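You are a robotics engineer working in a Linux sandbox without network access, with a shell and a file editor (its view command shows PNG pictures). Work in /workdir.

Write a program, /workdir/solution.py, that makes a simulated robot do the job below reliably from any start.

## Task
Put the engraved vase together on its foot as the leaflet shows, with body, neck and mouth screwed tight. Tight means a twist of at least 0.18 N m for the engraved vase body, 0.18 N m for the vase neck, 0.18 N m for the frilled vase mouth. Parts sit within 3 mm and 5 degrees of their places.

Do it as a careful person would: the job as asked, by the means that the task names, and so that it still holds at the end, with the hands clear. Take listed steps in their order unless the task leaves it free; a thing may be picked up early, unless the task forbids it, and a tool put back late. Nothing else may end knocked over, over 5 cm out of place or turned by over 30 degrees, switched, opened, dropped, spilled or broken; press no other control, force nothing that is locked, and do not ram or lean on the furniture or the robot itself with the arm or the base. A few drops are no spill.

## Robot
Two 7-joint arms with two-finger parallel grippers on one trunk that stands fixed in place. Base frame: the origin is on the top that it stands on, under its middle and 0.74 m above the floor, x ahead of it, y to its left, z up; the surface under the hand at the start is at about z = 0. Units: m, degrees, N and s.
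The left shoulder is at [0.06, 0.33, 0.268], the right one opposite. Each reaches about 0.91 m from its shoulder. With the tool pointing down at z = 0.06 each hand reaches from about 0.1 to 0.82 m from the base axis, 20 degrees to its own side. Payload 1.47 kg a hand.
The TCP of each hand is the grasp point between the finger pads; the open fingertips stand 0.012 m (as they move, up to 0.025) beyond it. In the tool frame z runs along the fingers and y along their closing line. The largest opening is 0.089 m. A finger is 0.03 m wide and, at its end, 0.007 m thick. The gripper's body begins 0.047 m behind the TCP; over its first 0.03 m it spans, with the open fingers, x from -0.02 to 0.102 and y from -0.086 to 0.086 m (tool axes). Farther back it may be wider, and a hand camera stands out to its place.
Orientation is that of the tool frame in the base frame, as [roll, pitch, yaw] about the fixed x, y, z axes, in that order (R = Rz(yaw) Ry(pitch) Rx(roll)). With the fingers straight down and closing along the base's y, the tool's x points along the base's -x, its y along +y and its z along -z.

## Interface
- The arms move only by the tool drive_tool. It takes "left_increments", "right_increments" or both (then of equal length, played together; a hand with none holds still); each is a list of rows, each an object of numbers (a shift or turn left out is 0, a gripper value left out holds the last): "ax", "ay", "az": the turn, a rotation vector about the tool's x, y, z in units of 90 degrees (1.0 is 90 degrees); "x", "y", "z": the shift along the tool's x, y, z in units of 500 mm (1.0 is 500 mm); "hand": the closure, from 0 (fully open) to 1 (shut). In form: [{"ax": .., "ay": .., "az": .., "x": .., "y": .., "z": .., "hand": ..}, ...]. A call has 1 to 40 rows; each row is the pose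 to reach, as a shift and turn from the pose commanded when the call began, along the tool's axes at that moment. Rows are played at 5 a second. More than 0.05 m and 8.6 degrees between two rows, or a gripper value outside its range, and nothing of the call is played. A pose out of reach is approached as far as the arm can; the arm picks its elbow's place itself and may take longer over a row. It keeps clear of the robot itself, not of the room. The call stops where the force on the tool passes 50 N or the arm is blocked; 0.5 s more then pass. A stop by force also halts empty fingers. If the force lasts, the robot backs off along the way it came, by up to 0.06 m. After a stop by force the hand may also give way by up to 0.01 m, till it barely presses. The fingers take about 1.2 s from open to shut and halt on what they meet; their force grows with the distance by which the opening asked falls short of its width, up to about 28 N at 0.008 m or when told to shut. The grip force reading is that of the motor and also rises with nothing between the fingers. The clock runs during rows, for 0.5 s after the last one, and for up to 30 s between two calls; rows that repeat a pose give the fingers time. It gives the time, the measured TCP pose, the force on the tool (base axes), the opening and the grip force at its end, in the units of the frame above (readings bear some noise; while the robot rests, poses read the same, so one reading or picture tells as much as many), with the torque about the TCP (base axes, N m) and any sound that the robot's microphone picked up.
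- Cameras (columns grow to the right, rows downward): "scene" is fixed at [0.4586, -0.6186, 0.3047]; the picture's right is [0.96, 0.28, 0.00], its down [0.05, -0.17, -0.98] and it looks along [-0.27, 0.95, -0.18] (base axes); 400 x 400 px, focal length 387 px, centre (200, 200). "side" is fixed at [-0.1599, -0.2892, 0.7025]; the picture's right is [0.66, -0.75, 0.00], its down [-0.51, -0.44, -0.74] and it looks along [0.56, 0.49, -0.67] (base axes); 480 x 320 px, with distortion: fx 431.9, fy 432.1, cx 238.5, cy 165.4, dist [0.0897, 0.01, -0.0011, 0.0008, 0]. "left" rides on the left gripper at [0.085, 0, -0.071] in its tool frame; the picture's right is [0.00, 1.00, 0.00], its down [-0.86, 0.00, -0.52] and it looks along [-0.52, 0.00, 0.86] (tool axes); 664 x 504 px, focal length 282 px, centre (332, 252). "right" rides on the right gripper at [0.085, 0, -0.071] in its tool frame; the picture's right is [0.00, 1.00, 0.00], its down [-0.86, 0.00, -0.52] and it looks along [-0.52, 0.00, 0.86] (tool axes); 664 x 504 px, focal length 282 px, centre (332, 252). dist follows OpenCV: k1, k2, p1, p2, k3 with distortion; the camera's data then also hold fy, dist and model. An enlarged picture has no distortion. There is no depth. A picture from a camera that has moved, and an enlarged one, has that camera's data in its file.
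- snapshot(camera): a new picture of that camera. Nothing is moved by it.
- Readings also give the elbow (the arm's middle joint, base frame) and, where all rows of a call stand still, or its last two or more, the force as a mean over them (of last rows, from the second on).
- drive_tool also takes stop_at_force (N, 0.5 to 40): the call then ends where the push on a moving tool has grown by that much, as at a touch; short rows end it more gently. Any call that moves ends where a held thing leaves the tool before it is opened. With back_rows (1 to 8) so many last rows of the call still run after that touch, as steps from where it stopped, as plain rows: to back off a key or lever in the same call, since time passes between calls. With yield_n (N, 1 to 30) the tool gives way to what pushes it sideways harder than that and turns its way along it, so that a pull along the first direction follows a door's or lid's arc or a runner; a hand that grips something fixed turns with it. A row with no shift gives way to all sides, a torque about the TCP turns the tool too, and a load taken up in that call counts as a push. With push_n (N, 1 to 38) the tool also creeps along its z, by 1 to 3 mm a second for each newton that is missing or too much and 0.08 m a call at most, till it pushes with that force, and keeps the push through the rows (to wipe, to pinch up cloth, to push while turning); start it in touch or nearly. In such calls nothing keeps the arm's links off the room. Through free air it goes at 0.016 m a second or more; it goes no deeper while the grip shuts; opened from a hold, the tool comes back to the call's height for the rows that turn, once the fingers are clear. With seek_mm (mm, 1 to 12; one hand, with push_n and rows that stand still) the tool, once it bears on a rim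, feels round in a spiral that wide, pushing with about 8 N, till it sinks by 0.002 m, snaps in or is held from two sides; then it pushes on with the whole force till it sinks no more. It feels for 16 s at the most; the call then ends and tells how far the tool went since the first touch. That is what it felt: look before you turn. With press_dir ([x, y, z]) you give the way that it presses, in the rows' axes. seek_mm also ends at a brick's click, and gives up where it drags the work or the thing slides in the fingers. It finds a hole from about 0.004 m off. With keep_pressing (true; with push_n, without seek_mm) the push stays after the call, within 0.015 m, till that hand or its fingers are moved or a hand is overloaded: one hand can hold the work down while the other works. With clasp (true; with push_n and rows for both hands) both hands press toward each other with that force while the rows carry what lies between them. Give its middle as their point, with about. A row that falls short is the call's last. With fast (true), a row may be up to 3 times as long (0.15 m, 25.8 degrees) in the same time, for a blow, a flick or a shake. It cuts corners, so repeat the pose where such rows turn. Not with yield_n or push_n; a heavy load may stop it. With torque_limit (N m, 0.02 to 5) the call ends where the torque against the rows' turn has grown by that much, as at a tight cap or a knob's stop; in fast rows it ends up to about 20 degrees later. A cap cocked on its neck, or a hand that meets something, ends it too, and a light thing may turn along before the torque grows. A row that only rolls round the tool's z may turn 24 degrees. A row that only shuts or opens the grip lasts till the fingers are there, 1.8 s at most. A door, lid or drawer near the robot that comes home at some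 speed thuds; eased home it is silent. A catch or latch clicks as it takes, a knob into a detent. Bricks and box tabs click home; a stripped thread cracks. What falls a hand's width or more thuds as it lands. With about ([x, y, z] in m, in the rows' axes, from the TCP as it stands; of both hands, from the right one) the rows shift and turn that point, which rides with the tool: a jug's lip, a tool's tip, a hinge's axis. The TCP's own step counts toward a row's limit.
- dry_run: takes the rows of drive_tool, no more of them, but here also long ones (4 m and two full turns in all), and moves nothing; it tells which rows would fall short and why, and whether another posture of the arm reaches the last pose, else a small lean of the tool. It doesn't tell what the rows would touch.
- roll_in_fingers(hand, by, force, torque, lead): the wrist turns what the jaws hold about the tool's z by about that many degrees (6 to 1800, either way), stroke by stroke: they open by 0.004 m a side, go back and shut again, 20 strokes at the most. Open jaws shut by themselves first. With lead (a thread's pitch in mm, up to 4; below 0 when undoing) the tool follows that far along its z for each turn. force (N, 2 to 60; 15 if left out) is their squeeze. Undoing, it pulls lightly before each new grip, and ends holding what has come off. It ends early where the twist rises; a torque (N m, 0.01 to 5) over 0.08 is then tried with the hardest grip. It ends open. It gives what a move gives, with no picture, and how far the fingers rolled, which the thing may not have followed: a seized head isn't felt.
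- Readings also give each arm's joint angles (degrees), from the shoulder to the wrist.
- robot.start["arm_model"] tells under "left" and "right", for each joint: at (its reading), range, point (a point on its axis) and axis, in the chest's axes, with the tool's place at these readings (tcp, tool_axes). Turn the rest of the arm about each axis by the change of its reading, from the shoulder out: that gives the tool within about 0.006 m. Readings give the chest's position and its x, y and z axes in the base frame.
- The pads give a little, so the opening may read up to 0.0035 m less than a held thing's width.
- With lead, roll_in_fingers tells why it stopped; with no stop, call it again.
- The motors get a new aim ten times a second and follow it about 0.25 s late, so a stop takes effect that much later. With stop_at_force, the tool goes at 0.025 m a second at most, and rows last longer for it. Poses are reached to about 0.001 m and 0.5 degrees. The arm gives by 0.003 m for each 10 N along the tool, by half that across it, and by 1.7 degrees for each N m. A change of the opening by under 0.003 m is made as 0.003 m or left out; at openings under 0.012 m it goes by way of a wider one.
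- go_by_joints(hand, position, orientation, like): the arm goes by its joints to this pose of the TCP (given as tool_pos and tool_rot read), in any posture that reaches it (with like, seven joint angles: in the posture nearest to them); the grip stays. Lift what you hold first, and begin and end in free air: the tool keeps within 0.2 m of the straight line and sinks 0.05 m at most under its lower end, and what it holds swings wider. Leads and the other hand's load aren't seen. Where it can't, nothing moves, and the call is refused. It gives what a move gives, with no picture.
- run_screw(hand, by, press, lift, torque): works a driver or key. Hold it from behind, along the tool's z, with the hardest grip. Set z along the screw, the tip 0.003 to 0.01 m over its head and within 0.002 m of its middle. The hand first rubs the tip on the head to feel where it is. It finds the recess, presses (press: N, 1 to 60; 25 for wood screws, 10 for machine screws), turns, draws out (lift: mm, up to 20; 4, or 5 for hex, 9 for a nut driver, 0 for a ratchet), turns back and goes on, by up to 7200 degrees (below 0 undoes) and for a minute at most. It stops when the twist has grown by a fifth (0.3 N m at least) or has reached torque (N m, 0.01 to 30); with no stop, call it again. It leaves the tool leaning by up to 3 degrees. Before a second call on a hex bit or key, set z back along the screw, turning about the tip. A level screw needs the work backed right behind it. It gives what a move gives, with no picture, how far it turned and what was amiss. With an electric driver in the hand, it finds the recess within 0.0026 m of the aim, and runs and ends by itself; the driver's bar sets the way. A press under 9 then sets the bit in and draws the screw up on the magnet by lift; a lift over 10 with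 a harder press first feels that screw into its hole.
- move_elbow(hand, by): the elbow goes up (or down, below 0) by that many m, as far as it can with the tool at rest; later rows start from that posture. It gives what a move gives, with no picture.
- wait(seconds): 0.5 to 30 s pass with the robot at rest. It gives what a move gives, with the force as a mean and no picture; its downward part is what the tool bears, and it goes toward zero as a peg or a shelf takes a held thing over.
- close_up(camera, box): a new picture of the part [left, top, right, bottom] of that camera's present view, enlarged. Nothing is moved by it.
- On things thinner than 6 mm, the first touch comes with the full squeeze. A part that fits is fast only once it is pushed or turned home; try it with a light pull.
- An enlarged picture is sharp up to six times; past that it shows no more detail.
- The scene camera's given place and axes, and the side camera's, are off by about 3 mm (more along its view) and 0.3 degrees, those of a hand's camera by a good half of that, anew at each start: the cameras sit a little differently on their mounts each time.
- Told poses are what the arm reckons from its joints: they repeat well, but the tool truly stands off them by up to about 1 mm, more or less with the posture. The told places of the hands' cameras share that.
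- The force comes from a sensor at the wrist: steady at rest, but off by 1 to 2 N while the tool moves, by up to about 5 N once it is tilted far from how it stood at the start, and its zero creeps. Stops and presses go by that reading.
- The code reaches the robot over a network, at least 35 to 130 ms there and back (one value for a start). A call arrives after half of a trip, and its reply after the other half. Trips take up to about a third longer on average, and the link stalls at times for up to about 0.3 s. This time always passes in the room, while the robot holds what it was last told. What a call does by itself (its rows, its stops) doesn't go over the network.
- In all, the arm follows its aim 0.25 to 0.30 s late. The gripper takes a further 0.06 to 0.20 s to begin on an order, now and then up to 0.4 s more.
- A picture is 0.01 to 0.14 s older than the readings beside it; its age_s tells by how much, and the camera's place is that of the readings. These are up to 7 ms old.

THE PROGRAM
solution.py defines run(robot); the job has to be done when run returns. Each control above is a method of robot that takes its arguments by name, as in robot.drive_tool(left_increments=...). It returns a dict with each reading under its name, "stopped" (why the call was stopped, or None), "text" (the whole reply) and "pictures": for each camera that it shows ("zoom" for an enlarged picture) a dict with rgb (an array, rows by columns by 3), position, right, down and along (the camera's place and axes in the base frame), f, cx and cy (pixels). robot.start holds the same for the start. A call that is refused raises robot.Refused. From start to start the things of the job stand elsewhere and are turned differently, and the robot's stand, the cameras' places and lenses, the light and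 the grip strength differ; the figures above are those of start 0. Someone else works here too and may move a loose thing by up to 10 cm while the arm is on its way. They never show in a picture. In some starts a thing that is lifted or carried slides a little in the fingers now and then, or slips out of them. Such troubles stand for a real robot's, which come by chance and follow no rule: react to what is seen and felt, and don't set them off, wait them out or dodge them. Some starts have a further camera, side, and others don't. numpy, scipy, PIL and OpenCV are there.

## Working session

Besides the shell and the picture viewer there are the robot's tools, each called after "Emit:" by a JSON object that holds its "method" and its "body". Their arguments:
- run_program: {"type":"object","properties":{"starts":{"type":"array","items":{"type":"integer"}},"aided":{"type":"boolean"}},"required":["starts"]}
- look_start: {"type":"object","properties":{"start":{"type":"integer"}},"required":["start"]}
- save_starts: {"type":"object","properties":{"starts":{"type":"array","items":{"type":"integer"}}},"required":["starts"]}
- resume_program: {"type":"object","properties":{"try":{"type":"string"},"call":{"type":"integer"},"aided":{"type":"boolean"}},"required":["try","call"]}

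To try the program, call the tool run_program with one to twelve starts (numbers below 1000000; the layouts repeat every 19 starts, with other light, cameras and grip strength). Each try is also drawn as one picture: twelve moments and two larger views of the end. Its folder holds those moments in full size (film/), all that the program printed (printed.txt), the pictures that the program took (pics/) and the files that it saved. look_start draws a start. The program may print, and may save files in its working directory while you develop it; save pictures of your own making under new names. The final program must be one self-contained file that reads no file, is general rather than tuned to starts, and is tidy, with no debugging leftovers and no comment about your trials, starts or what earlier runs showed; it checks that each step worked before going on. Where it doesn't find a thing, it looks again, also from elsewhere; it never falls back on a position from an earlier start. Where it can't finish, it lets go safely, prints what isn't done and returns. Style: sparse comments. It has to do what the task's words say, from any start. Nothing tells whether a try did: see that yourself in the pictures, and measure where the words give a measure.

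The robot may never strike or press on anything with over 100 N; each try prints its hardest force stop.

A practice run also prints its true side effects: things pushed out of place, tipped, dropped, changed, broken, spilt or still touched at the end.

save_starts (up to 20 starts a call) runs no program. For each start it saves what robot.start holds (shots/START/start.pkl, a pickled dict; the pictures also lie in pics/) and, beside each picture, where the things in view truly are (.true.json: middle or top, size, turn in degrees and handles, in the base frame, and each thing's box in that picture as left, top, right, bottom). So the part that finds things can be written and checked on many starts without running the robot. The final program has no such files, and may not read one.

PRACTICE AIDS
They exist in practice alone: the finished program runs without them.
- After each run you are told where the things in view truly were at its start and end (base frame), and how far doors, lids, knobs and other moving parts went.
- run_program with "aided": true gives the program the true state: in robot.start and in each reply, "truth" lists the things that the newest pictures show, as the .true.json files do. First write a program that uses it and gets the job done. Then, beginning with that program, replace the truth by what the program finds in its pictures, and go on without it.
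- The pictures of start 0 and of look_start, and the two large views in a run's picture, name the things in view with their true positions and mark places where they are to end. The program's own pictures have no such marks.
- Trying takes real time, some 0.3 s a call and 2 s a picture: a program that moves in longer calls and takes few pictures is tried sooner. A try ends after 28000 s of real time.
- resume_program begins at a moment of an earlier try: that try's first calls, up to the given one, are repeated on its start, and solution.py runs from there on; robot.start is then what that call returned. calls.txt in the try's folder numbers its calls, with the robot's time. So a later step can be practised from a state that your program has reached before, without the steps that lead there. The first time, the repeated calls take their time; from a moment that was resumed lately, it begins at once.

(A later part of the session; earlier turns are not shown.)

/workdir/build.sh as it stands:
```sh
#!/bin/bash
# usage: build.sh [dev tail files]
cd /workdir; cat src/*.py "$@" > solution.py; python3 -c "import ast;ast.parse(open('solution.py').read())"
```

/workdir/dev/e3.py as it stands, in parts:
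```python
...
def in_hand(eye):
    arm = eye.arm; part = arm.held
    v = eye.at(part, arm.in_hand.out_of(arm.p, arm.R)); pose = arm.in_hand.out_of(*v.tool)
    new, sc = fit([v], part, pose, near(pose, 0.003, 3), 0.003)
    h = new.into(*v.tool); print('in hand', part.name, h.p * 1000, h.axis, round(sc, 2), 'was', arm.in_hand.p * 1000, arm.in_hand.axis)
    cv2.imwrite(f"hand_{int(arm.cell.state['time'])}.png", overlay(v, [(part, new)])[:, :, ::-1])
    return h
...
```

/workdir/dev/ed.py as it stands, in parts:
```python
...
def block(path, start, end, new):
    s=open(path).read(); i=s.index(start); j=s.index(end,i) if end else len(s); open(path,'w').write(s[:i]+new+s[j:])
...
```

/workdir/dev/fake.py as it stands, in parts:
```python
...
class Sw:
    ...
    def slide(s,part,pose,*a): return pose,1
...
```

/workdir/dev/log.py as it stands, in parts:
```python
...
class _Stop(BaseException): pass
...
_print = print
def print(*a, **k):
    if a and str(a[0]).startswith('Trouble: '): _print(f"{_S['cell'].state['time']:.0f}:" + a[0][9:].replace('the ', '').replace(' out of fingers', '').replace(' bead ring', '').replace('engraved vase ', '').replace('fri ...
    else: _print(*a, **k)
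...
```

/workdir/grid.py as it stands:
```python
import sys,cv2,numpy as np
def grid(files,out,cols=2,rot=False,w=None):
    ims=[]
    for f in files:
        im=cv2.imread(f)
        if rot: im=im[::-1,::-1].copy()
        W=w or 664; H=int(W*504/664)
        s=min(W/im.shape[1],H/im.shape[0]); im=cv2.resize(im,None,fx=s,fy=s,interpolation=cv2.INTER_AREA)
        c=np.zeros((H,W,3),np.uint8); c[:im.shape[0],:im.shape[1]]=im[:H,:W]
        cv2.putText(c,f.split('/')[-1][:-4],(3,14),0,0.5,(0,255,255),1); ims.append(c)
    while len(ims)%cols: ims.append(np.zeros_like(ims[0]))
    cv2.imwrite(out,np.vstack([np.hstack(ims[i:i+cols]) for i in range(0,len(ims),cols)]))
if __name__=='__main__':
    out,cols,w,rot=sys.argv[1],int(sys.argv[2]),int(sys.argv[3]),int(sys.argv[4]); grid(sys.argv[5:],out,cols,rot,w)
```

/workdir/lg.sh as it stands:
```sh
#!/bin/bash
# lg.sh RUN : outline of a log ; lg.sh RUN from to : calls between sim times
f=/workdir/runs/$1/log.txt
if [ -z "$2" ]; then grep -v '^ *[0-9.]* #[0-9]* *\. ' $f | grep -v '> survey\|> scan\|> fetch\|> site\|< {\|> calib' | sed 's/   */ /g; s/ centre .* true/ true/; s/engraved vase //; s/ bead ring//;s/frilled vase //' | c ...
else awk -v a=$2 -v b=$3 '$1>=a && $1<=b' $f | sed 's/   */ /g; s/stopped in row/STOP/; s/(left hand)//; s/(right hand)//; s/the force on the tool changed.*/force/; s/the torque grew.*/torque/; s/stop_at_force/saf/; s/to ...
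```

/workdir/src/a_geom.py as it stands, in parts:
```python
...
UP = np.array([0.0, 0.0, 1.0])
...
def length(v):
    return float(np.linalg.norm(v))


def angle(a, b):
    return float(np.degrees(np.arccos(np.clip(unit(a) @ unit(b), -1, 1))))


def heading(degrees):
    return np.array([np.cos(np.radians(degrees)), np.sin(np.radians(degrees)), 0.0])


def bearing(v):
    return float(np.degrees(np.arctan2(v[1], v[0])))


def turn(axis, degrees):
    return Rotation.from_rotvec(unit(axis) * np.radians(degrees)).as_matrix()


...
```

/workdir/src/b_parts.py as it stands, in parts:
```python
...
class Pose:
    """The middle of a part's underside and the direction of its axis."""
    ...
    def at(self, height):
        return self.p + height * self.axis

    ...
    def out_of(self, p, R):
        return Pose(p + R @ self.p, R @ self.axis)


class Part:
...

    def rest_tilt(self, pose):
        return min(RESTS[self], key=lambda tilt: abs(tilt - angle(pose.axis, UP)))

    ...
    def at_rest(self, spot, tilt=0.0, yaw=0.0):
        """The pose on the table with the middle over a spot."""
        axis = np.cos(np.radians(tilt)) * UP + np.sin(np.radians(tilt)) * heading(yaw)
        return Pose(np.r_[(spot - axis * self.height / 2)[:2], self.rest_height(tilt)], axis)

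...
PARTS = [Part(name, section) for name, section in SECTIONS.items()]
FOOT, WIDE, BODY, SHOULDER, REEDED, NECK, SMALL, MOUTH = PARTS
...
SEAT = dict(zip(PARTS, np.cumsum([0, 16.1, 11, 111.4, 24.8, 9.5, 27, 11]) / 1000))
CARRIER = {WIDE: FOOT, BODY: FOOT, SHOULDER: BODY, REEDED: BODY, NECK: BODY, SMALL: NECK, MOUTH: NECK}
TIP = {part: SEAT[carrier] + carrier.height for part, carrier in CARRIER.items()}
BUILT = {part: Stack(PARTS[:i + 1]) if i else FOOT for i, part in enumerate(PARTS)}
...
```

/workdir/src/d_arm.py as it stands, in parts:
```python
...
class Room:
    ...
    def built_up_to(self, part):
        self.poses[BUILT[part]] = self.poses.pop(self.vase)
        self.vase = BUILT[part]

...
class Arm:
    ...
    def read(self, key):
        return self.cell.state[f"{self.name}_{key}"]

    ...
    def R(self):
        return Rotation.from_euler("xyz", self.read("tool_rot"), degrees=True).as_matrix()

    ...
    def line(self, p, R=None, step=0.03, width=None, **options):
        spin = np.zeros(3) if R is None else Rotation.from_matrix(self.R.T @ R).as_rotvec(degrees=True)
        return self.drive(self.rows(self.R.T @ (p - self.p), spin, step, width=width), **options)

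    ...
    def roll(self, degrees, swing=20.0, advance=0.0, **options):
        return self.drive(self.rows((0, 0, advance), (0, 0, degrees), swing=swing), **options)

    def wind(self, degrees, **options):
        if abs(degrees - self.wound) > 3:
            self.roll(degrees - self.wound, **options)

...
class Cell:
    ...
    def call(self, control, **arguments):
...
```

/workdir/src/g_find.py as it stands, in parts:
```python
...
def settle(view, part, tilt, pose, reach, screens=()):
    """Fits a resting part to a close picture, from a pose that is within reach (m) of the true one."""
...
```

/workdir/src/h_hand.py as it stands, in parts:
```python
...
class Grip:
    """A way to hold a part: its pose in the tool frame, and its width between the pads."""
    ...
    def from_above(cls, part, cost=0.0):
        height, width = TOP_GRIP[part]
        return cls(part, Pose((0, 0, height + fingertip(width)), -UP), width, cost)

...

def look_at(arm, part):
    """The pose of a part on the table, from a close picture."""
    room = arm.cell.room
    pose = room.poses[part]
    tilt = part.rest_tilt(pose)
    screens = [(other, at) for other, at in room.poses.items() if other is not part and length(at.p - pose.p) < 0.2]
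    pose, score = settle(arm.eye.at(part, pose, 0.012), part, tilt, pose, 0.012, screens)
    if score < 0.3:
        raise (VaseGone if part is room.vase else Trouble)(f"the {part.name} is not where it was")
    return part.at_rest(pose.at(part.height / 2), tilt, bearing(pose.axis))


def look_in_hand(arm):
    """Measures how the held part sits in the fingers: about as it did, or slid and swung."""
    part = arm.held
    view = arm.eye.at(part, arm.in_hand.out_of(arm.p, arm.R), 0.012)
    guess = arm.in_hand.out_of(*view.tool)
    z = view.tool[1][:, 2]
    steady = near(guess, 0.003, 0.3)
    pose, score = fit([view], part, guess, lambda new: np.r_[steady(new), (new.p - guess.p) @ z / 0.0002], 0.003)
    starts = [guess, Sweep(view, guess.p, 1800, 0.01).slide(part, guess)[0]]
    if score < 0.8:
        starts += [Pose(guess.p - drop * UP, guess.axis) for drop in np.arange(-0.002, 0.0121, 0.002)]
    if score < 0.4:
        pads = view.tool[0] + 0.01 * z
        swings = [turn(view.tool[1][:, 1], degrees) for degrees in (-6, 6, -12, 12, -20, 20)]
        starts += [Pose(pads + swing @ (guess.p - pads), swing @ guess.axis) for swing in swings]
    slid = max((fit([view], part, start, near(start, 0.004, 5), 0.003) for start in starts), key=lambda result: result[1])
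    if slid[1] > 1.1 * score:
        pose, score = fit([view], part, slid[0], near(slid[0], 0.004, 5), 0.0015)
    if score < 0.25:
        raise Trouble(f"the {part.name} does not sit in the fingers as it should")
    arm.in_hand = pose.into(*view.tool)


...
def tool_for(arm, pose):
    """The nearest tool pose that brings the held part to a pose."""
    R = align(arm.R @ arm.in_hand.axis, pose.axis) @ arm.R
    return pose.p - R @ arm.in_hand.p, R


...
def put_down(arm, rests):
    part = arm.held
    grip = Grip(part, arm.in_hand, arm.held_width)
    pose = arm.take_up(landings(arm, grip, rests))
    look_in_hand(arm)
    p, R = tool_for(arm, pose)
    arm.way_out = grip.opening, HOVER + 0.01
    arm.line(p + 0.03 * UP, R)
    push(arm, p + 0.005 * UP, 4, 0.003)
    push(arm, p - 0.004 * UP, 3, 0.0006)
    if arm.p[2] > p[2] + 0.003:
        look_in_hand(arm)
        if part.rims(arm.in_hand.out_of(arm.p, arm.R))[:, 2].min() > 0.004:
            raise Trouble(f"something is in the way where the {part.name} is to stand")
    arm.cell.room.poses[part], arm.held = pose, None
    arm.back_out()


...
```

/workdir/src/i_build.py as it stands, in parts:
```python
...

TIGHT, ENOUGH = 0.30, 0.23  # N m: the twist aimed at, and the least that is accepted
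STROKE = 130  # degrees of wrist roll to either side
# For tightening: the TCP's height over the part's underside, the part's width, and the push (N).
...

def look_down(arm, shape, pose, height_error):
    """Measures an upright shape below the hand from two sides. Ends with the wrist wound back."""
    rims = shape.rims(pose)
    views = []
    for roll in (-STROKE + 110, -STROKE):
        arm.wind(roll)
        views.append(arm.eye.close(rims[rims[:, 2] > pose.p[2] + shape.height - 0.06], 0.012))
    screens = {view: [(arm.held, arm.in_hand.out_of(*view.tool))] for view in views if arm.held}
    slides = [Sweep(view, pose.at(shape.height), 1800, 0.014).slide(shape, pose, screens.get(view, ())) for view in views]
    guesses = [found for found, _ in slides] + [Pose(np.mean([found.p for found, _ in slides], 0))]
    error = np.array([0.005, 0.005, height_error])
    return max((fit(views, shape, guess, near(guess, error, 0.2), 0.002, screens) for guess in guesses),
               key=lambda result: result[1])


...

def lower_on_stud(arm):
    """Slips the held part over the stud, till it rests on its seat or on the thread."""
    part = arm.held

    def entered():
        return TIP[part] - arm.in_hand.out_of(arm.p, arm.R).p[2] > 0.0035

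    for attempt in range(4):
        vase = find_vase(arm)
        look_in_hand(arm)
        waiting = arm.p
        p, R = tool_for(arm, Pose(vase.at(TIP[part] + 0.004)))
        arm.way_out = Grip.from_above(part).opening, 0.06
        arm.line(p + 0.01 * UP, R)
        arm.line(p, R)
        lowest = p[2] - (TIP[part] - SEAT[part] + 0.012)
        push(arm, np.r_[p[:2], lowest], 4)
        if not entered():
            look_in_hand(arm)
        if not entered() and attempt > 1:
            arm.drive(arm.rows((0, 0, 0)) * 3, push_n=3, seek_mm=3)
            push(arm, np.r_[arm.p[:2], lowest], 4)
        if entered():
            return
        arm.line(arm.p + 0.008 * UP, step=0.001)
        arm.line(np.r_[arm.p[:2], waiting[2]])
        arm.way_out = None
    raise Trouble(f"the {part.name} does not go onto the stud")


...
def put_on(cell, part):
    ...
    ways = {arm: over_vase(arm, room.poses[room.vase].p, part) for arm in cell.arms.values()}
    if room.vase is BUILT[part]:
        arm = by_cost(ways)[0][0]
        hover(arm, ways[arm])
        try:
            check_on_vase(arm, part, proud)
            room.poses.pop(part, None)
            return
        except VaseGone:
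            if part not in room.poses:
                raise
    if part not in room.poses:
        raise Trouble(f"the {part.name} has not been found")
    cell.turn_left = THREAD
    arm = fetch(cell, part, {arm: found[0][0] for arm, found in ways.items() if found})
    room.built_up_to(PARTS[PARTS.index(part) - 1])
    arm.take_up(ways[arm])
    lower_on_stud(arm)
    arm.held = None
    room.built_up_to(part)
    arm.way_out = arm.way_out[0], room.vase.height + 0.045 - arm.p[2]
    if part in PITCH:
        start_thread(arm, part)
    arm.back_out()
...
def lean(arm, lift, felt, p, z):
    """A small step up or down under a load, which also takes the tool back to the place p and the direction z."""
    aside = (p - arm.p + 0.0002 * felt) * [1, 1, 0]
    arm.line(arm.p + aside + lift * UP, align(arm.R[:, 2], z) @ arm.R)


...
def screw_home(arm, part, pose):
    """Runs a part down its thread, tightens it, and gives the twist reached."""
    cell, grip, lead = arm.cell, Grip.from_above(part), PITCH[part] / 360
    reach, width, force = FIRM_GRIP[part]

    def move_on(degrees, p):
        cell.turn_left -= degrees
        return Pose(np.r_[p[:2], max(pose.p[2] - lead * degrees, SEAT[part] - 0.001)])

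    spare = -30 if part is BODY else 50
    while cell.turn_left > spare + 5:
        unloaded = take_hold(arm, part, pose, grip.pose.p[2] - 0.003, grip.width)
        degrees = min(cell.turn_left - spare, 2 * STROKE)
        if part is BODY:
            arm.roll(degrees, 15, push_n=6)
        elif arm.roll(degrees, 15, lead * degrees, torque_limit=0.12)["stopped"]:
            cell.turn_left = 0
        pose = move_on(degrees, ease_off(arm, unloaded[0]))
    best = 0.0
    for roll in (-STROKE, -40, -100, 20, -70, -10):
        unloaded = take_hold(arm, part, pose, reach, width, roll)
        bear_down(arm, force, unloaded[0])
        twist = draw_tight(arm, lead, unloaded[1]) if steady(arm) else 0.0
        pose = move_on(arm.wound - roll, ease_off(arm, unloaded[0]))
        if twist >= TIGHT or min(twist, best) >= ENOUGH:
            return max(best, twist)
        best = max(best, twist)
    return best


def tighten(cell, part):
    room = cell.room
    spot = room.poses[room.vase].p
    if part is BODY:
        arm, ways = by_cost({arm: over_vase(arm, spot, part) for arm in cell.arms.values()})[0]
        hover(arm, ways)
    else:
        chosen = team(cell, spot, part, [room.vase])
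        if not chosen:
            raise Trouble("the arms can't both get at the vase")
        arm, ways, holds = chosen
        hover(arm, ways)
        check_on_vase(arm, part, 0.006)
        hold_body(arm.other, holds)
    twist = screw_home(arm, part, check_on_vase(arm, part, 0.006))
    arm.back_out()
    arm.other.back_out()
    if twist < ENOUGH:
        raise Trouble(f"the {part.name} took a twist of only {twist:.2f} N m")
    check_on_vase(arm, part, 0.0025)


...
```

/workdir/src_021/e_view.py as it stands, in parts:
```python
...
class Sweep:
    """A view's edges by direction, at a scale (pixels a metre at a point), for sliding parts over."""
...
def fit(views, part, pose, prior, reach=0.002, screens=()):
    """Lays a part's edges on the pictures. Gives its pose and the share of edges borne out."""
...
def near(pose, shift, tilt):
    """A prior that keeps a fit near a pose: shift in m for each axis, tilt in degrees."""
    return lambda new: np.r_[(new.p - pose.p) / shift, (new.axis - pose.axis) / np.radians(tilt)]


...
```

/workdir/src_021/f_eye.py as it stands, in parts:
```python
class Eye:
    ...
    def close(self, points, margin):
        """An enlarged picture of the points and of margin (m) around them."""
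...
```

```bash
cd /workdir && n=$(grep -n "> screw_home left vase neck" runs/029_start104/log.txt | head -1 | cut -d: -f1); sed -n "$((n+22)),$((n+62))p" runs/029_start104/log.txt | sed 's/   */ /g; s/, /,/g; s/ drive//; s/az=-\?0.0 //' | cut -c1-170
```

```text
 587.4 #393 . l n13 d=[0. 0. 0.] az=-249.8 -> [412.3 266.3 212.5] [-179.9,-0.5,120.3] j7=-114 F=[0.3,-0.8,0.3] T=[0.12,0.03,0.01] w=44.9 g=0.0 
 588.1 #394 . l n1 d=[ 0.2 -0.1 0. ] w=49 -> [412.3 266.3 212.4] [-179.8,0.0,120.2] j7=-114 F=[0.4,-0.8,0.2] T=[0.12,0.04,0.0] w=48.7 g=0.0 
 589.3 #395 . l n3 d=[ 0.2 -0.1 10.8] {'stop_at_force': 5} -> [411.7 266. 201.2] [-179.8,0.0,120.1] j7=-114 F=[0.3,-0.9,0.3] T=[0.13,0.04,0.01] w=48.7 g=0.1 
 590.6 #396 . l n1 d=[0. 0. 0.] w=19 -> [411.6 266.2 201.2] [179.7,0.1,120.2] j7=-114 F=[0.6,-0.1,0.4] T=[0.14,0.0,0.03] w=30.0 g=27.5 
 591.4 #397 . l n1 d=[0.1 0.1 2. ] -> [411.9 266.1 201.2] [179.7,0.1,120.2] j7=-114 F=[-1.3,-0.2,4.6] T=[0.11,0.07,0.04] w=30.0 g=28.2 
 592.2 #398 . l n1 d=[ 0.5 -0.4 2. ] -> [411.8 266.2 201.2] [179.7,0.2,120.1] j7=-114 F=[-0.7,-1.3,7.9] T=[0.09,0.15,0.0] w=30.0 g=27.9 
 592.9 #399 . l n1 d=[ 0.1 -0.4 1.9] -> [411.9 266.1 201.2] [179.7,0.1,120.1] j7=-114 F=[-2.8,-0.9,12.8] T=[0.11,0.22,0.0] w=30.0 g=28.0 
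 597.3 #403 > draw_tight left 3.4722222222222224e-06 0.01
 598.3 #404 . l n2 d=[0. 0. 0.] az=6.0 -> [412.2 266.2 201.2] [179.7,0.2,113.9] j7=-108 F=[-3.3,-1.1,12.0] T=[0.12,0.0,0.03] w=30.0 g=27.8 
 599.3 #406 . l n2 d=[0. 0. 0.] az=6.0 -> [411.7 266.2 201.2] [179.5,0.3,108.2] j7=-103 F=[-0.3,-1.5,11.0] T=[0.12,0.19,-0.01] w=30.0 g=27.6 
 600.3 #407 . l n2 d=[0. 0. 0.] az=6.0 -> [412.1 266.2 201.2] [179.7,0.2,102.2] j7=-98 F=[-2.8,-1.4,11.7] T=[0.15,-0.01,0.03] w=30.0 g=28.6 
 601.3 #408 . l n2 d=[0. 0. 0.] az=6.0 -> [412. 266.2 201.2] [179.6,0.0,96.0] j7=-92 F=[-2.7,-1.5,11.8] T=[0.13,0.14,0.03] w=30.0 g=27.8 
 602.3 #409 . l n2 d=[0. 0. 0.] az=6.0 -> [412.1 266.2 201.2] [179.7,0.0,90.2] j7=-87 F=[-2.8,-1.8,11.7] T=[0.11,0.0,0.03] w=30.0 g=28.1 
 603.3 #411 . l n2 d=[0. 0. 0.] az=6.0 -> [412.1 266.2 201.1] [179.7,0.1,83.9] j7=-81 F=[-2.5,-1.0,11.7] T=[0.14,0.05,0.01] w=30.0 g=27.8 
 604.3 #412 . l n2 d=[0. 0. 0.] az=6.0 -> [412.1 266.1 201.1] [179.7,0.1,78.1] j7=-76 F=[-2.9,0.0,11.6] T=[0.14,0.04,0.07] w=30.0 g=27.8 
 605.4 #414 . l n2 d=[0. 0. 0.] az=6.0 -> [412.1 266.2 201.1] [179.7,0.0,72.4] j7=-70 F=[-3.2,-1.3,12.1] T=[0.1,0.19,0.15] w=30.0 g=28.4 
 606.3 #416 . l n1 d=[0. 0. 0.] az=3.0 -> [412.1 266.2 201.1] [179.7,0.0,69.5] j7=-68 F=[-3.3,0.0,12.0] T=[0.13,0.01,0.2] w=30.0 g=27.9 
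 607.2 #418 . l n1 d=[0. 0. 0.] az=3.0 -> [412.1 266.2 201.1] [179.6,0.0,66.4] j7=-65 F=[-2.6,-1.0,11.7] T=[0.1,0.01,0.22] w=30.0 g=28.0 
 608.1 #420 . l n1 d=[0. 0. 0.] az=3.0 -> [412. 266.1 201.1] [179.6,-0.1,63.8] j7=-63 F=[-3.5,0.3,12.1] T=[0.18,0.14,0.27] w=30.0 g=27.8 
 608.9 #422 . l n1 d=[0. 0. 0.] az=3.0 -> [412.2 266.3 201.2] [179.6,-0.1,60.6] j7=-60 F=[-3.5,-0.1,12.2] T=[0.14,0.15,0.32] w=30.0 g=27.9 
 609.7 #424 . l n1 d=[0. 0. 0.] az=2.0 -> [412. 266.2 201.3] [179.6,0.0,58.7] j7=-58 F=[-1.4,0.7,11.2] T=[0.12,0.06,0.33] w=30.0 g=27.6 
 610.5 #426 . l n1 d=[ 0.1 -0.4 -3. ] -> [411.5 266.5 201.4] [179.6,0.1,58.5] j7=-58 F=[1.9,-0.9,5.0] T=[0.1,0.0,0.24] w=30.0 g=28.3 
 611.3 #427 . l n1 d=[ 0.2 0.9 -1.4] -> [412. 266.3 201.4] [179.9,-0.3,58.3] j7=-58 F=[-0.3,-1.0,4.2] T=[0.1,0.04,0.22] w=30.0 g=27.7 
 612.4 #428 . l n1 d=[0. 0. 0.] w=49 -> [411.1 266. 200.3] [179.9,-0.3,57.8] j7=-57 F=[0.2,-0.8,0.2] T=[0.11,0.03,0.0] w=49.2 g=0.1 
 613.2 #429 . l n1 d=[ 0. 0. -4.] -> [410.9 266.1 204.1] [179.9,-0.3,57.8] j7=-57 F=[0.2,-0.8,0.2] T=[0.12,0.02,0.0] w=49.2 g=0.2 
 613.2 #429 < screw_home 0.31
 614.4 #430 . l n3 d=[0. 0. 0.] az=57.3 -> [411.2 266.1 203.6] [179.9,-0.1,0.4] j7=-3 F=[0.3,-0.7,0.3] T=[0.11,0.02,0.0] w=49.2 g=0.0 
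 615.1 #431 . l n1 d=[-0.3 -0. -0. ] w=49 -> [411.3 266. 203.7] [179.9,-0.1,0.6] j7=-3 F=[0.4,-0.7,0.2] T=[0.11,0.04,0.01] w=49.2 g=0.0 
 615.9 #432 . l n1 d=[-0.4 -0.1 1.4] {'stop_at_force': 5} -> [410.8 267. 202.6] [179.9,-0.1,0.7] j7=-3 F=[0.3,-0.8,0.2] T=[0.11,0.02,0.0] w=49.2 g=0.1 
 617.3 #433 . l n1 d=[0. 0. 0.] w=19 -> [410.9 266.6 202.7] [179.9,-0.1,0.6] j7=-3 F=[0.1,-1.1,0.7] T=[0.11,0.01,-0.03] w=29.5 g=26.4 
 618.0 #434 . l n1 d=[-0. 0.1 2. ] -> [411.1 266.5 202.7] [179.9,-0.1,0.6] j7=-3 F=[-1.7,-0.8,4.4] T=[0.1,0.03,-0.05] w=29.5 g=26.7 
 618.8 #435 . l n1 d=[-0.6 -0.1 2. ] -> [411. 266.4 202.5] [179.9,-0.3,0.6] j7=-3 F=[-1.6,-0.1,7.6] T=[0.13,0.04,-0.04] w=29.5 g=26.3 
 619.5 #436 . l n1 d=[-0.5 -0.3 2. ] -> [410.8 266.5 202.5] [179.9,-0.5,0.6] j7=-3 F=[-0.6,-1.2,10.2] T=[0.13,0.02,0.0] w=29.5 g=26.6 
 620.4 #437 . l n1 d=[-0.1 -0. 1.2] -> [411.2 266.4 202.5] [180.0,0.1,0.5] j7=-3 F=[-2.3,-1.0,12.8] T=[0.04,0.06,-0.02] w=29.5 g=26.2 
 621.2 #439 . l n1 d=[ 0. 0. -0.] az=-2.0 -> [411.5 266.4 202.6] [180.0,0.1,2.3] j7=-5 F=[-1.8,-0.6,12.6] T=[0.01,0.02,-0.21] w=29.5 g=26.2 
 622.0 #441 . l n1 d=[ 0. 0. -0.] az=-2.0 -> [411.7 266.3 202.8] [180.0,0.3,4.3] j7=-7 F=[-1.6,-0.7,12.3] T=[0.01,0.04,-0.21] w=29.5 g=26.1 
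 622.9 #443 . l n1 d=[ 0. 0. -0.] az=-2.0 -> [412. 266.3 202.8] [-179.9,0.2,6.4] j7=-9 F=[-0.5,0.1,13.1] T=[0.04,0.01,-0.19] w=29.5 g=26.4 
 623.9 #445 . l n1 d=[ 0. 0. -0.] az=-2.0 -> [412.2 266.3 202.9] [-179.9,0.0,8.4] j7=-11 F=[0.0,-0.1,12.9] T=[0.05,0.03,-0.15] w=29.5 g=26.0 
 624.7 #447 . l n1 d=[ 0. 0. -0.] az=-2.0 -> [412.5 266.5 203. ] [179.9,-0.2,10.1] j7=-12 F=[0.1,0.2,13.1] T=[0.12,0.0,-0.13] w=29.3 g=26.0 
 625.5 #449 . l n1 d=[ 0. 0. -0.] az=-2.0 -> [412.7 266.4 203. ] [-179.8,0.2,12.5] j7=-15 F=[-0.2,-0.1,13.5] T=[0.06,0.03,-0.11] w=29.3 g=26.0 
 626.3 #451 . l n1 d=[ 0. 0. -0.] az=-2.0 -> [412.9 266.5 203.1] [180.0,0.0,14.4] j7=-16 F=[0.3,0.3,13.4] T=[0.08,0.04,-0.07] w=29.3 g=26.0 
```

```bash
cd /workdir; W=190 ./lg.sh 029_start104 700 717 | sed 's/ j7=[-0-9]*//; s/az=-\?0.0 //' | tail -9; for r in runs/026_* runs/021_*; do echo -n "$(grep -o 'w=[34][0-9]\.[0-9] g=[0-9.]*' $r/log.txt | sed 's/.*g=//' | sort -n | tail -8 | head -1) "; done
```

```text
 707.1 #565 . r go_by -> [ 268.3 -690.3 241.3] [-180.0,-2.0,-60.0] F=[0.0,-0.7,-0.1] T=[0.11,-0.01,0.01] w=88.8 g=0.1 
 709.1 #566 . l go_by -> [329.6 46.3 266.9] [178.7,1.2,30.2] F=[0.2,-0.7,0.1] T=[0.1,0.02,-0.01] w=55.2 g=0.2 
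 710.6 #567 . l go_by -> [238.4 1.1 95.9] [-179.8,-0.1,-20.3] F=[0.1,-0.7,0.2] T=[0.1,0.01,0.0] w=55.2 g=0.0 
 710.6 #568 [48] look_at small bead ring ([238.7 1.7 0.1] [-0.001 -0. 1. ]) [0.82] centre [238.7 1.7 5.6] true ([0.238,0.002,0.006],-8.0,0) 
 711.5 #569 . l n1 d=[ 0.1 -0.6 19.2] az=-0.3 w=55 -> [238.9 1.8 77.3] [179.8,0.3,-19.7] F=[0.3,-0.3,0.0] T=[0.05,0.03,0.0] w=55.2 g=0.1 
 714.6 #570 . l n13 d=[ 0.2 0. 50.6] {'saf': 5} -> [239.3 1.5 26.4] [179.9,0.3,-19.7] F=[0.2,-0.7,0.1] T=[0.11,0.02,-0.01] w=55.2 g=0.0 
 716.0 #571 . l n1 d=[0. 0. 0.] w=21 -> [239.3 1.5 26.4] [179.9,0.3,-19.7] F=[0.2,-0.6,0.1] T=[0.1,0.03,0.0] w=21.1 g=0.0 
 716.0 #571 !! pick Trouble('the fingers missed the small bead ring') 
 716.0 #571 > recover small bead ring the fingers missed the small bead ring
28.2 28.2 28.2 28.3 28.2 28.2 28.0 22.3 22.3 28.2 28.2 28.2 25.6 24.0 26.3 24.9 28.2 21.3 27.2 28.3 22.4 27.2 
```

```bash
cd /workdir && grep "<" runs/029_start104/log.txt | awk '$1>716 && $1<760' | cut -c1-150 | head -3; python3 - <<'EOF'
from dev.ed import *
sub(I,'''TIGHT, ENOUGH = 0.30, 0.23  # N m: the twist aimed at, and the least that is accepted
''','''# The twist aimed at (N m) and the least that is accepted. The mouth's twist also passes through the neck's thread.
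TIGHT, ENOUGH = 0.30, {BODY: 0.24, NECK: 0.18, MOUTH: 0.24}
''')
sub(I,"min(twist, best) >= ENOUGH:","min(twist, best) >= ENOUGH[part]:")
sub(I,"if twist < ENOUGH:","if twist < ENOUGH[part]:")
EOF
cat > dev/e10.py <<'EOF'
def yaws(cell):
    t = cell.call('snapshot', camera='scene')['truth']
    d = {x['name'].split()[-1] if 'vase' in x['name'] else x['name'][:4]: x['yaw'] for x in t}
    f = lambda a, b: '%d' % ((d[a] - d[b]) % 360) if a in d and b in d else '-'
    return f"{f('neck', 'body')},{f('reed', 'body')}"
_dt = draw_tight
def draw_tight(arm, lead, unloaded):
    if not 0.18 < arm.p[2] < 0.22: return _dt(arm, lead, unloaded)
    un = _S['un']
    def setpush(f):
        p, z = arm.p, arm.R[:, 2]
        for _ in range(20):
            felt = np.array(arm.read('force')) - un
            if abs(felt[2] - f) < 1.2: break
            lean(arm, -np.clip(0.0003 * (f - felt[2]), -0.002, 0.002), felt, p, z)
    for f, top in ((14, 0.13), (1, 0.13), (14, 0.13), (7, 0.13), (1, 0.4), (7, 0.4), (14, 0.4), (20, 0.4)):
        setpush(f); o = []; T = 0
        while T < top and len(o) < (30 if top < 0.2 else 14):
            arm.roll(3.0, 3, 3 * lead); T = arm.read('wrist_torque')[2] - unloaded; o.append(f"{T*100:.0f}({yaws(arm.cell)})")
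        _print(f, round(arm.read('force')[2]), round(arm.p[2] * 1000, 1), ' '.join(o[-14:]))
        if top < 0.2: setpush(10); arm.roll(-15, 3, -15 * lead)
    raise _Stop()
_bd = bear_down
def bear_down(arm, force, unloaded):
    _S['un'] = unloaded; return _bd(arm, force, unloaded)
EOF
./build.sh dev/util.py dev/log.py dev/e10.py
```

```text
  720.4 #577      < {'frilled va': [213.4, 152.6], 'small bead': [177.1, 70.5]} [0.555 0.279 0.   ]
```

Emit:
{"method": "run_program", "body": {"starts": [104], "aided": true}}

```text
start 104: the program ran to its end; ended at 621 s after 490 calls; force stops 0; side effects: none; picture: runs/031_start104/film.png
truly, at the start (base frame, m): vase foot middle [0.408, 0.265, 0.019], turned -104.0 degrees; wide bead ring middle [0.321, 0.243, 0.006], turned -149.0 degrees; vase shoulder middle [0.403, -0.003, 0.013], turned 123.0 degrees; reeded bead ring middle [0.351, 0.346, 0.005], turned 49.0 degrees; small bead ring middle [0.238, 0.002, 0.006], turned -8.0 degrees; engraved vase body middle [0.347, 0.165, 0.025], turned -158.0 degrees; vase neck middle [0.431, 0.059, 0.013], turned -100.0 degrees; frilled vase mouth middle [0.213, 0.153, 0.02], turned -7.0 degrees; leaflet middle [0.649, 0.27, 0.133], turned -96.0 degrees
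truly, at the end (base frame, m): vase foot middle [0.411, 0.264, 0.019], turned -141.0 degrees; wide bead ring middle [0.411, 0.263, 0.022], turned -121.0 degrees; vase shoulder middle [0.411, 0.264, 0.149], turned -143.0 degrees; reeded bead ring middle [0.406, 0.263, 0.181], turned 95.0 degrees; small bead ring middle [0.238, 0.002, 0.006], turned -8.0 degrees; engraved vase body middle [0.411, 0.264, 0.105], turned 17.0 degrees; vase neck middle [0.431, 0.059, 0.013], turned -100.0 degrees; frilled vase mouth middle [0.213, 0.153, 0.02], turned -7.0 degrees; dented tin middle [0.325, -1.05, 0.024], turned -90.0 degrees; polished show vase middle [0.705, 0.76, 0.201], turned -90.0 degrees
 body twist 0.4; 372:reeded slipped; 385:reeded is not on its seat; 444:reeded is not on its seat; 500:reeded is not on its seat; 559:reeded is not on its seat; 616:reeded is not on its seat; Not done: put on the reeded bead ring; put on the vase neck; screw the vase neck tight; put on the small bead ring; put on the frilled vase mouth; screw the frilled vase mouth tight
t 620.6
```

```bash
cd /workdir && W=200 ./lg.sh 031_start104 360 386 | sed 's/ j7=[-0-9]*//; s/az=-\?0.0 //; s/ centre \[[^]]*\]//' | cut -c1-200; ls runs/031_start104/n0[2-3]*.jpg | tr '\n' ' '
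```

```text
 363.0 #259 . l n2 d=[ 0.7 0.5 34.2] -> [411.2 264.3 224.8] [-179.9,0.5,113.9] F=[0.5,-0.7,-0.6] T=[0.09,0.06,0.0] w=39.6 g=27.9 
 363.8 #260 . l n1 d=[ 0.3 0.4 10.7] az=-0.1 -> [411.1 265.1 213.5] [-179.9,0.5,113.9] F=[0.3,-0.6,-0.6] T=[0.08,0.05,0.0] w=39.6 g=28.2 
 366.3 #261 . l n32 d=[-0.3 0.2 31.2] {'saf': 4} -> [411.9 264.9 206.7] [-179.8,0.4,113.9] F=[-0.7,-0.8,-0.9] T=[0.07,0.06,0.0] w=39.6 g=28.1 STOP 10 : force
 367.7 #262 . l n25 d=[ 0.1 -0.4 24.4] {'saf': 4} -> [412. 264.6 207.4] [-179.9,0.5,113.9] F=[-0.1,-1.0,-0.1] T=[0.06,0.06,0.0] w=39.6 g=27.8 STOP 4 : force
 367.7 #263 [32] look_in_hand reeded bead ring ([412.5 264.4 180.8] [-0.001 0.003 1. ]) [0.84,0.83,0.83] true ([0.412,0.265,0.186],83.0,0) in hand ([-0.2 -0.2 27.1] [-0.007 
 370.3 #264 . l n9 d=[-0.1 -0. -8. ] -> [411.6 265. 215. ] [-179.9,0.5,113.9] F=[0.3,-0.6,-0.8] T=[0.07,0.04,-0.01] w=39.6 g=27.7 
 371.5 #265 CALL_tool raised the reeded bead ring slipped out of the fingers
 371.5 #265 !! lower_on_stud Trouble('the reeded bead ring slipped out of the fingers') 
 371.5 #265 > recover reeded bead ring the reeded bead ring slipped out of the fingers
 372.9 #266 . l n1 d=[0. 0. 0.] w=62 -> [411.9 264.8 258.6] [-179.6,0.5,114.4] F=[0.3,-0.6,-0.1] T=[0.08,0.03,0.0] w=61.7 g=0.1 
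 373.9 #267 . l n2 d=[ 0. -0. -60.] -> [411.6 265.5 318.5] [-179.7,0.6,114.5] F=[0.4,-0.4,-0.2] T=[0.05,0.04,-0.01] w=61.7 g=0.0 
 373.9 #267 > survey 
 376.2 #268 . l go_by -> [339.7 99.9 440.1] [179.9,-8.1,-0.1] F=[0.4,-0.5,-0.1] T=[0.06,0.06,0.01] w=61.7 g=0.0 
 376.2 #269 > scan left 
 376.2 #271 < {'frilled va': [214.4,152.8],'vase neck': [432.9,57.8],'small bead': [238.1,1.1]} [0.553 0.279 0. ]
 376.2 #271 > put_on reeded bead ring
 379.4 #272 . l n1 d=[0. 0. 0.] w=89 -> [339.8 100.1 439.8] [179.9,-8.0,0.0] F=[0.3,-0.7,-0.1] T=[0.09,0.03,0.01] w=88.3 g=0.0 
 381.8 #273 . l go_by -> [410.8 264.2 258.9] [179.9,0.0,109.5] F=[0.2,-0.7,0.1] T=[0.1,0.02,0.0] w=88.3 g=0.2 
 383.4 #274 . l n5 d=[0. 0. 0.] az=100.0 -> [411.2 264.4 258.7] [180.0,0.0,9.0] F=[0.2,-0.7,-0.1] T=[0.09,0.02,0.0] w=88.3 g=0.1 
 385.2 #276 . l n6 d=[0. 0. 0.] az=-105.5 -> [411.7 264.4 258.7] [179.9,0.1,115.0] F=[0.3,-0.6,0.1] T=[0.07,0.03,0.0] w=88.3 g=0.0 
 385.2 #277 [33] look_down reeded bead ring ([409.7 267.1 162.6] [ 0.001 -0.001 1. ]) [0.1,0.17,0.1] true ([0.406,0.263,0.181],95.0,59) 
 385.2 #277 YAWS reeded bead ring {'foot': (-141,19.0),'body': (17,105.0),'neck': (-100,13.0),'mout': (-7,20.0)}
 385.2 #277 !! put_on VaseGone('the reeded bead ring is not on its seat') 
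 385.2 #277 > recover reeded bead ring the reeded bead ring is not on its seat
 385.2 #277 > survey 
runs/031_start104/n020.jpg runs/031_start104/n021.jpg runs/031_start104/n022.jpg runs/031_start104/n023.jpg runs/031_start104/n024.jpg runs/031_start104/n025.jpg runs/031_start104/n026.jpg runs/031_start104/n027.jpg runs/031_start104/n028.jpg runs/031_start104/n029.jpg runs/031_start104/n030.jpg runs/031_start104/n031.jpg runs/031_start104/n032.jpg runs/031_start104/n033.jpg runs/031_start104/n034.jpg runs/031_start104/n035.jpg runs/031_start104/n036.jpg runs/031_start104/n037.jpg 
```

```bash
cd /workdir && W=200 ./lg.sh 031_start104 350 363 | sed 's/ j7=[-0-9]*//; s/az=-\?0.0 //; s/ centre \[[^]]*\]//' | cut -c1-220 | grep '\['[0-9]*'\] look'; python3 grid.py /tmp/g1.png 1 1200 0 runs/031_start104/n030.jpg runs/031_start104/n033.jpg
```

```text
 358.9 #257 [30] look_down vase ([411.6 263.4 -0.2] [-0.001 0.004 1. ]) [0.48,0.48,0.48] true ([0.411,0.264,0.019],-141.0,0) 
 358.9 #258 [31] look_in_hand reeded bead ring ([412. 263.5 231.8] [-0.005 -0.003 1. ]) [0.85,0.86,0.86] true ([0.411,0.264,0.236],83.0,0) in hand ([-0.2 -0.2 27. ] [-0.01 -0
```

View /tmp/g1.png

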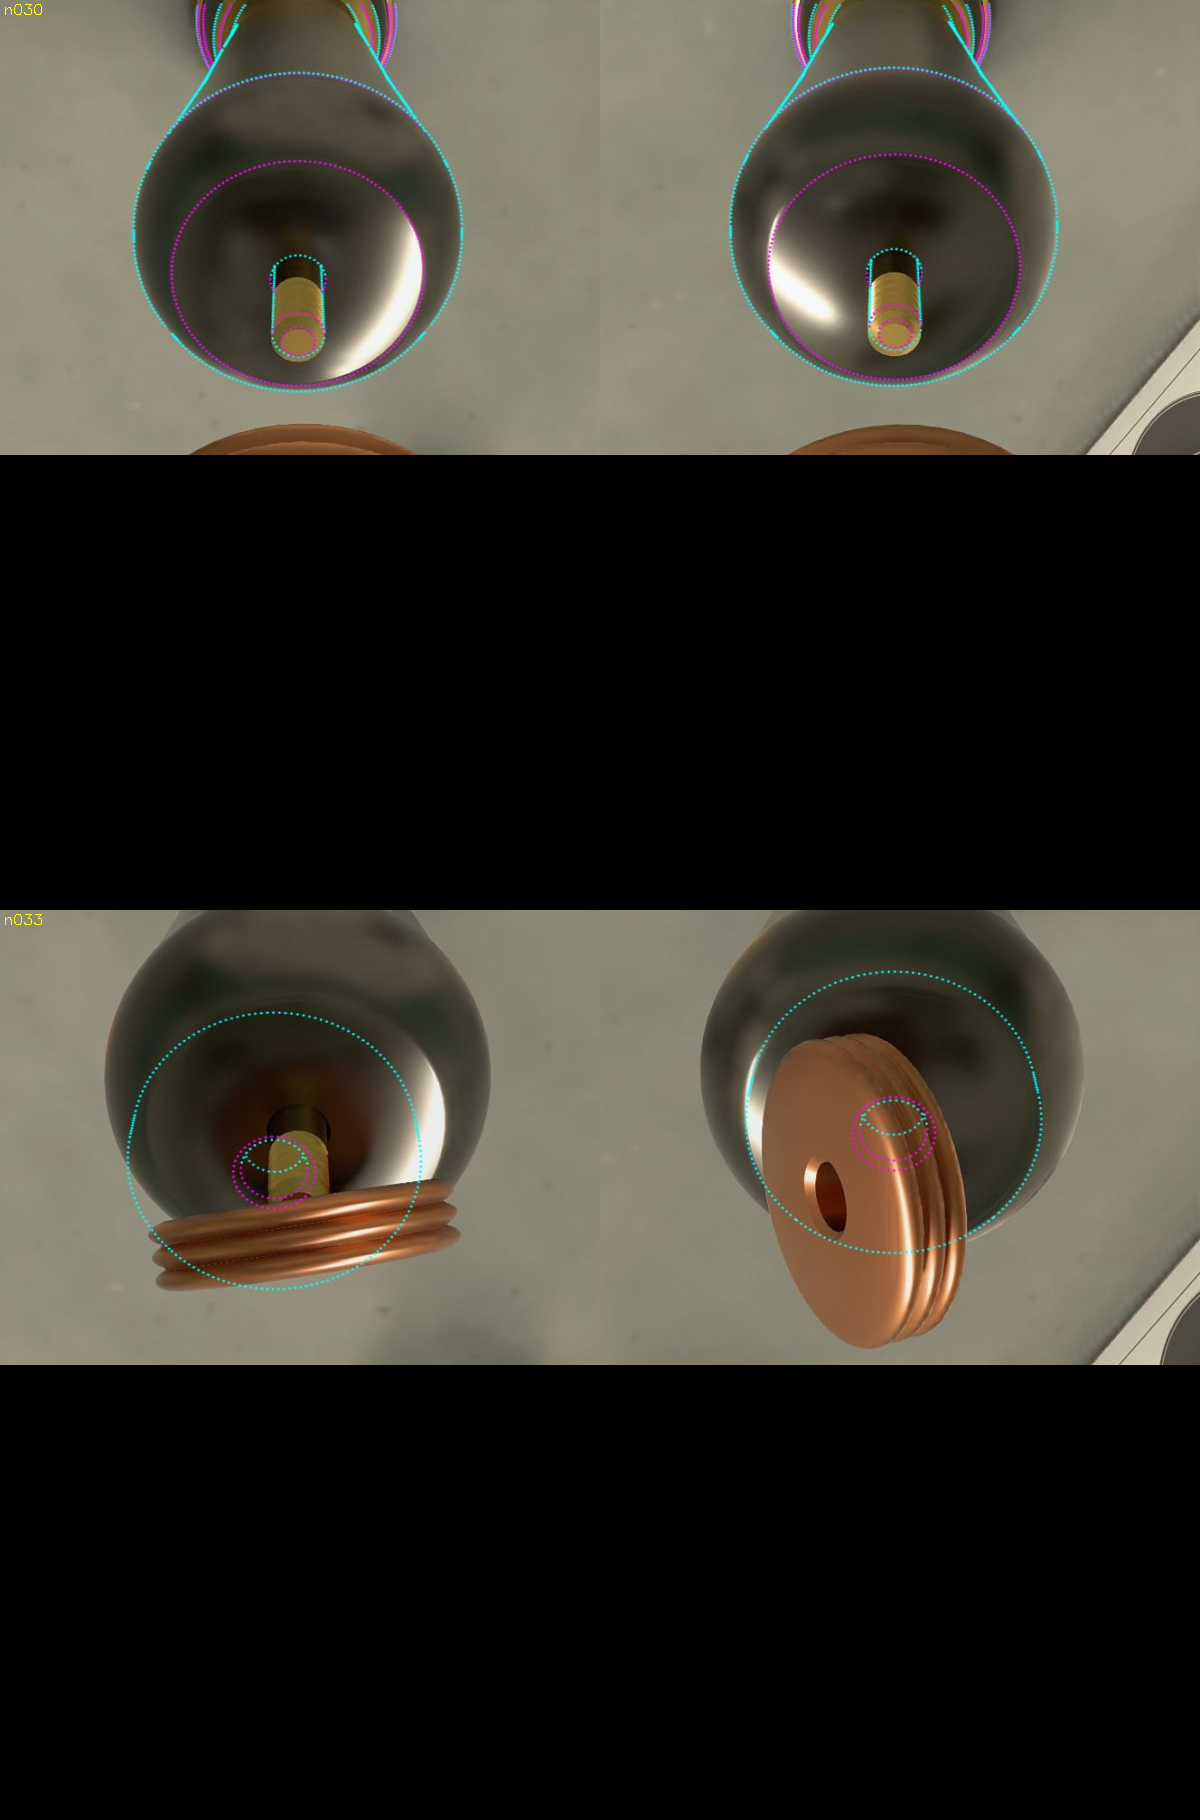

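```bash
cd /workdir && cat > dev/ent.py <<'EOF'
import sys,re,glob,numpy as np
num=lambda s:np.array([float(x) for x in re.findall(r'-?\d+\.?\d*',s)])
tot=bad=0
for f in sorted(sum([glob.glob(f'/workdir/runs/{r}*/log.txt') for r in sys.argv[1:]],[])):
    L=open(f).read().split('\n'); i=0; out=[]
    for i,l in enumerate(L):
        if 'look_down' in l and i+1<len(L) and 'look_in_hand' in L[i+1] and '!!' not in L[i+1]:
            v=num(re.search(r'\(\[(.*?)\] \[(.*?)\]',l).group(0)); h=re.search(r'look_in_hand (.*?) \(\[(.*?)\]',L[i+1]); name=h.group(1).replace('vase ','').replace('engraved ','').replace('frilled ','')[:4]
            hp=num(h.group(2)); k=i+2; ps=[]; stops=0
            while ' . ' in L[k] and 'w=' not in L[k].split('->')[0] and 'push_n' not in L[k]:
                ps.append(num(L[k].split('->')[1].split(']')[0])); stops+='stopped' in L[k]; k+=1
            fail='look_in_hand' in L[k]; tot+=1; bad+=fail
            if len(ps)>2: out.append(f"{name}{'!' if fail else ''}:{stops}"+(f"{np.round(ps[1][:2]-v[:2],1)}{np.round(ps[2][:2]-v[:2],1)}" if fail else ''))
    print(f.split('/')[-2],' '.join(out))
print(bad,tot)
EOF
python3 dev/ent.py 026 029 031
```

```text
026_start102 wide:2 body:2 shou:2 reed:2 neck:2 smal:2 mout:2
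026_start104 wide:2 body:2 shou:2 reed!:2[0.1 1.2][0.  0.7] reed:2 neck:2 smal:2 mout:2
026_start106 wide:2 body:2 shou:2 reed:2 neck:2 smal:2 mout:2
026_start107 wide:2 body:2 shou:2 reed:2 neck:2 smal:2 mout:2
026_start109 wide:2 body:2 shou:2 reed:2 neck!:2[-0.8  1.4][-0.5  1.9] neck:3 smal:2 mout:3
026_start110 wide:2 body:2 reed:2 neck:2 smal:2 mout:2
026_start111 wide:2 body:2 shou:2 reed:2 neck:2 smal:2 mout:2
026_start112 wide:2 body:2 shou:2 reed:2 neck:2 smal:2 mout:2
026_start113 wide:2 body:2 shou:2 reed:3 neck:2 smal:2 mout:2
026_start98 wide:2 body:2 shou:2 reed:2 neck:3 smal:2 mout:2
029_start104 wide:2 body:2 shou:2 reed:2 neck:2 smal:2 mout:2
029_start112 wide:2 body:2 shou:2 reed:2 neck:2 smal:2 mout:2
031_start104 wide:2 body:2 shou:2 reed!:2[-0.5  1.7][0.3 1.5]
3 89
```

```bash
cd /workdir && python3 - <<'EOF'
from dev.ed import *
block(I,'def look_down','    screens = {view','''def two_views(arm, points):
    """Close pictures of points below the hand, from two sides. Ends with the wrist wound back."""
    views = []
    for roll in (-STROKE + 110, -STROKE):
        arm.wind(roll)
        views.append(arm.eye.close(points, 0.012))
    return views


def look_down(arm, shape, pose, height_error):
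    """Measures an upright shape below the hand."""
    rims = shape.rims(pose)
    views = two_views(arm, rims[rims[:, 2] > pose.p[2] + shape.height - 0.06])
''')
sub(I,'''def lower_on_stud(arm):''','''def find_askew(arm, part):
    """The pose of a part that has come to hang on the stud's tip, or None."""
    room = arm.cell.room
    tip = room.poses[room.vase].at(TIP[part])
    guesses = [Pose(tip - 0.00007 * tilt * UP, turn(heading(yaw), tilt) @ UP)
               for tilt in range(10, 71, 10) for yaw in range(0, 360, 15)]
    views = two_views(arm, np.concatenate([part.rims(guess) for guess in guesses]))
    sweeps = [Sweep(view, tip, 1200, 0.005) for view in views]
    guesses.sort(key=lambda guess: -sum(sweep.slide(part, guess)[1] for sweep in sweeps))
    below = [(BUILT[BEFORE[part]], room.poses[room.vase])]
    pose, score = max((fit(views, part, guess, near(guess, 0.004, 8), 0.003, below) for guess in guesses[:10]),
                      key=lambda result: result[1])
    loose = angle(pose.axis, UP) > 10 or pose.p[2] > tip[2] - 0.003
    return pose if score > 0.33 and loose else None


def lower_on_stud(arm):''')
sub(I,'''        except VaseGone:
            if part not in room.poses:
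                raise
''','''        except VaseGone:
            if part not in room.poses:
                room.poses[part] = find_askew(arm, part)
                if room.poses[part] is None:
                    del room.poses[part]
                    raise
''')
sub(I,'''            if part not in room.poses:
                room.poses[part] = find_askew(arm, part)
                if room.poses[part] is None:
                    del room.poses[part]
                    raise
''','''            pose = room.poses.get(part) or find_askew(arm, part)
            if pose is None:
                raise
            room.poses[part] = pose
            if part.aloft(pose):
                room.built_up_to(BEFORE[part])
''')
sub(I,"room.built_up_to(PARTS[PARTS.index(part) - 1])","room.built_up_to(BEFORE[part])")
sub(B,"CARRIER = {","BEFORE = dict(zip(PARTS[1:], PARTS))\nCARRIER = {")
sub(B,'''    def rest_tilt(self, pose):''','''    def aloft(self, pose):
        return self.rims(pose)[:, 2].min() > 0.005

    def rest_tilt(self, pose):''')
sub(H,'''        if part.rims(arm.in_hand.out_of(arm.p, arm.R))[:, 2].min() > 0.004:''','''        if part.aloft(arm.in_hand.out_of(arm.p, arm.R)):''')
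block(H,'def look_at','def look_in_hand','''def look_at(arm, part):
    """The pose of a loose part, from a close picture."""
    room = arm.cell.room
    pose = room.poses[part]
    tilt, view = part.rest_tilt(pose), arm.eye.at(part, pose, 0.012)
    screens = [(other, at) for other, at in room.poses.items() if other is not part and length(at.p - pose.p) < 0.25]
    if part.aloft(pose):
        pose, score = fit([view], part, pose, near(pose, 0.001, 2), 0.002, screens)
    else:
        pose, score = settle(view, part, tilt, pose, 0.012, screens)
        pose = part.at_rest(pose.at(part.height / 2), tilt, bearing(pose.axis))
    if score < 0.3:
        raise (VaseGone if part is room.vase else Trouble)(f"the {part.name} is not where it was")
    return pose


''')
sub(I,'''        p, R = tool_for(arm, Pose(vase.at(TIP[part] + 0.004)))
        arm.way_out = Grip.from_above(part).opening, 0.06
        arm.line(p + 0.01 * UP, R)
        arm.line(p, R)
        lowest = p[2] - (TIP[part] - SEAT[part] + 0.012)
''','''        p, R = tool_for(arm, Pose(vase.at(TIP[part])))
        arm.way_out = Grip.from_above(part).opening, 0.06
        for height in (0.012, 0.006, 0.004, 0.003, 0.002):
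            arm.line(p + height * UP, R)
            if height < 0.005 and length((arm.p - p)[:2]) < 0.0005:
                break
        lowest = p[2] - (TIP[part] - SEAT[part] + 0.008)
''')
EOF
cat dev/data.py | head -40; grep -n "^27[3-7] " runs/031_start104/calls.txt; ls runs/031_start104/pics | sed -n '1,3p;/27[0-9]/p'
```

```text
import json, glob
def truth_of(n):
    T = {}
    for f in glob.glob(f'/workdir/shots/{n % 19}/pics/*.true.json'):
        for t in json.load(open(f))['things']: T[t['name']] = t
    return T
def survey_data(n):
    d = pickle.load(open(f'/workdir/runs/{"008" if n < 10 else "009"}_start{n}/survey.pkl', 'rb'))
    return [(View(*v), fr, [(h, View(*z)) for h, z in zs]) for v, fr, zs in d]
273:273 381.8 s go_by_joints
274:274 383.4 s drive_tool
275:275 383.4 s close_up
276:276 385.2 s drive_tool
277:277 385.2 s close_up
000_left.json
000_left.png
000_right.json
272_zoom.json
272_zoom.png
274_zoom.json
274_zoom.png
279_zoom.json
279_zoom.png
```

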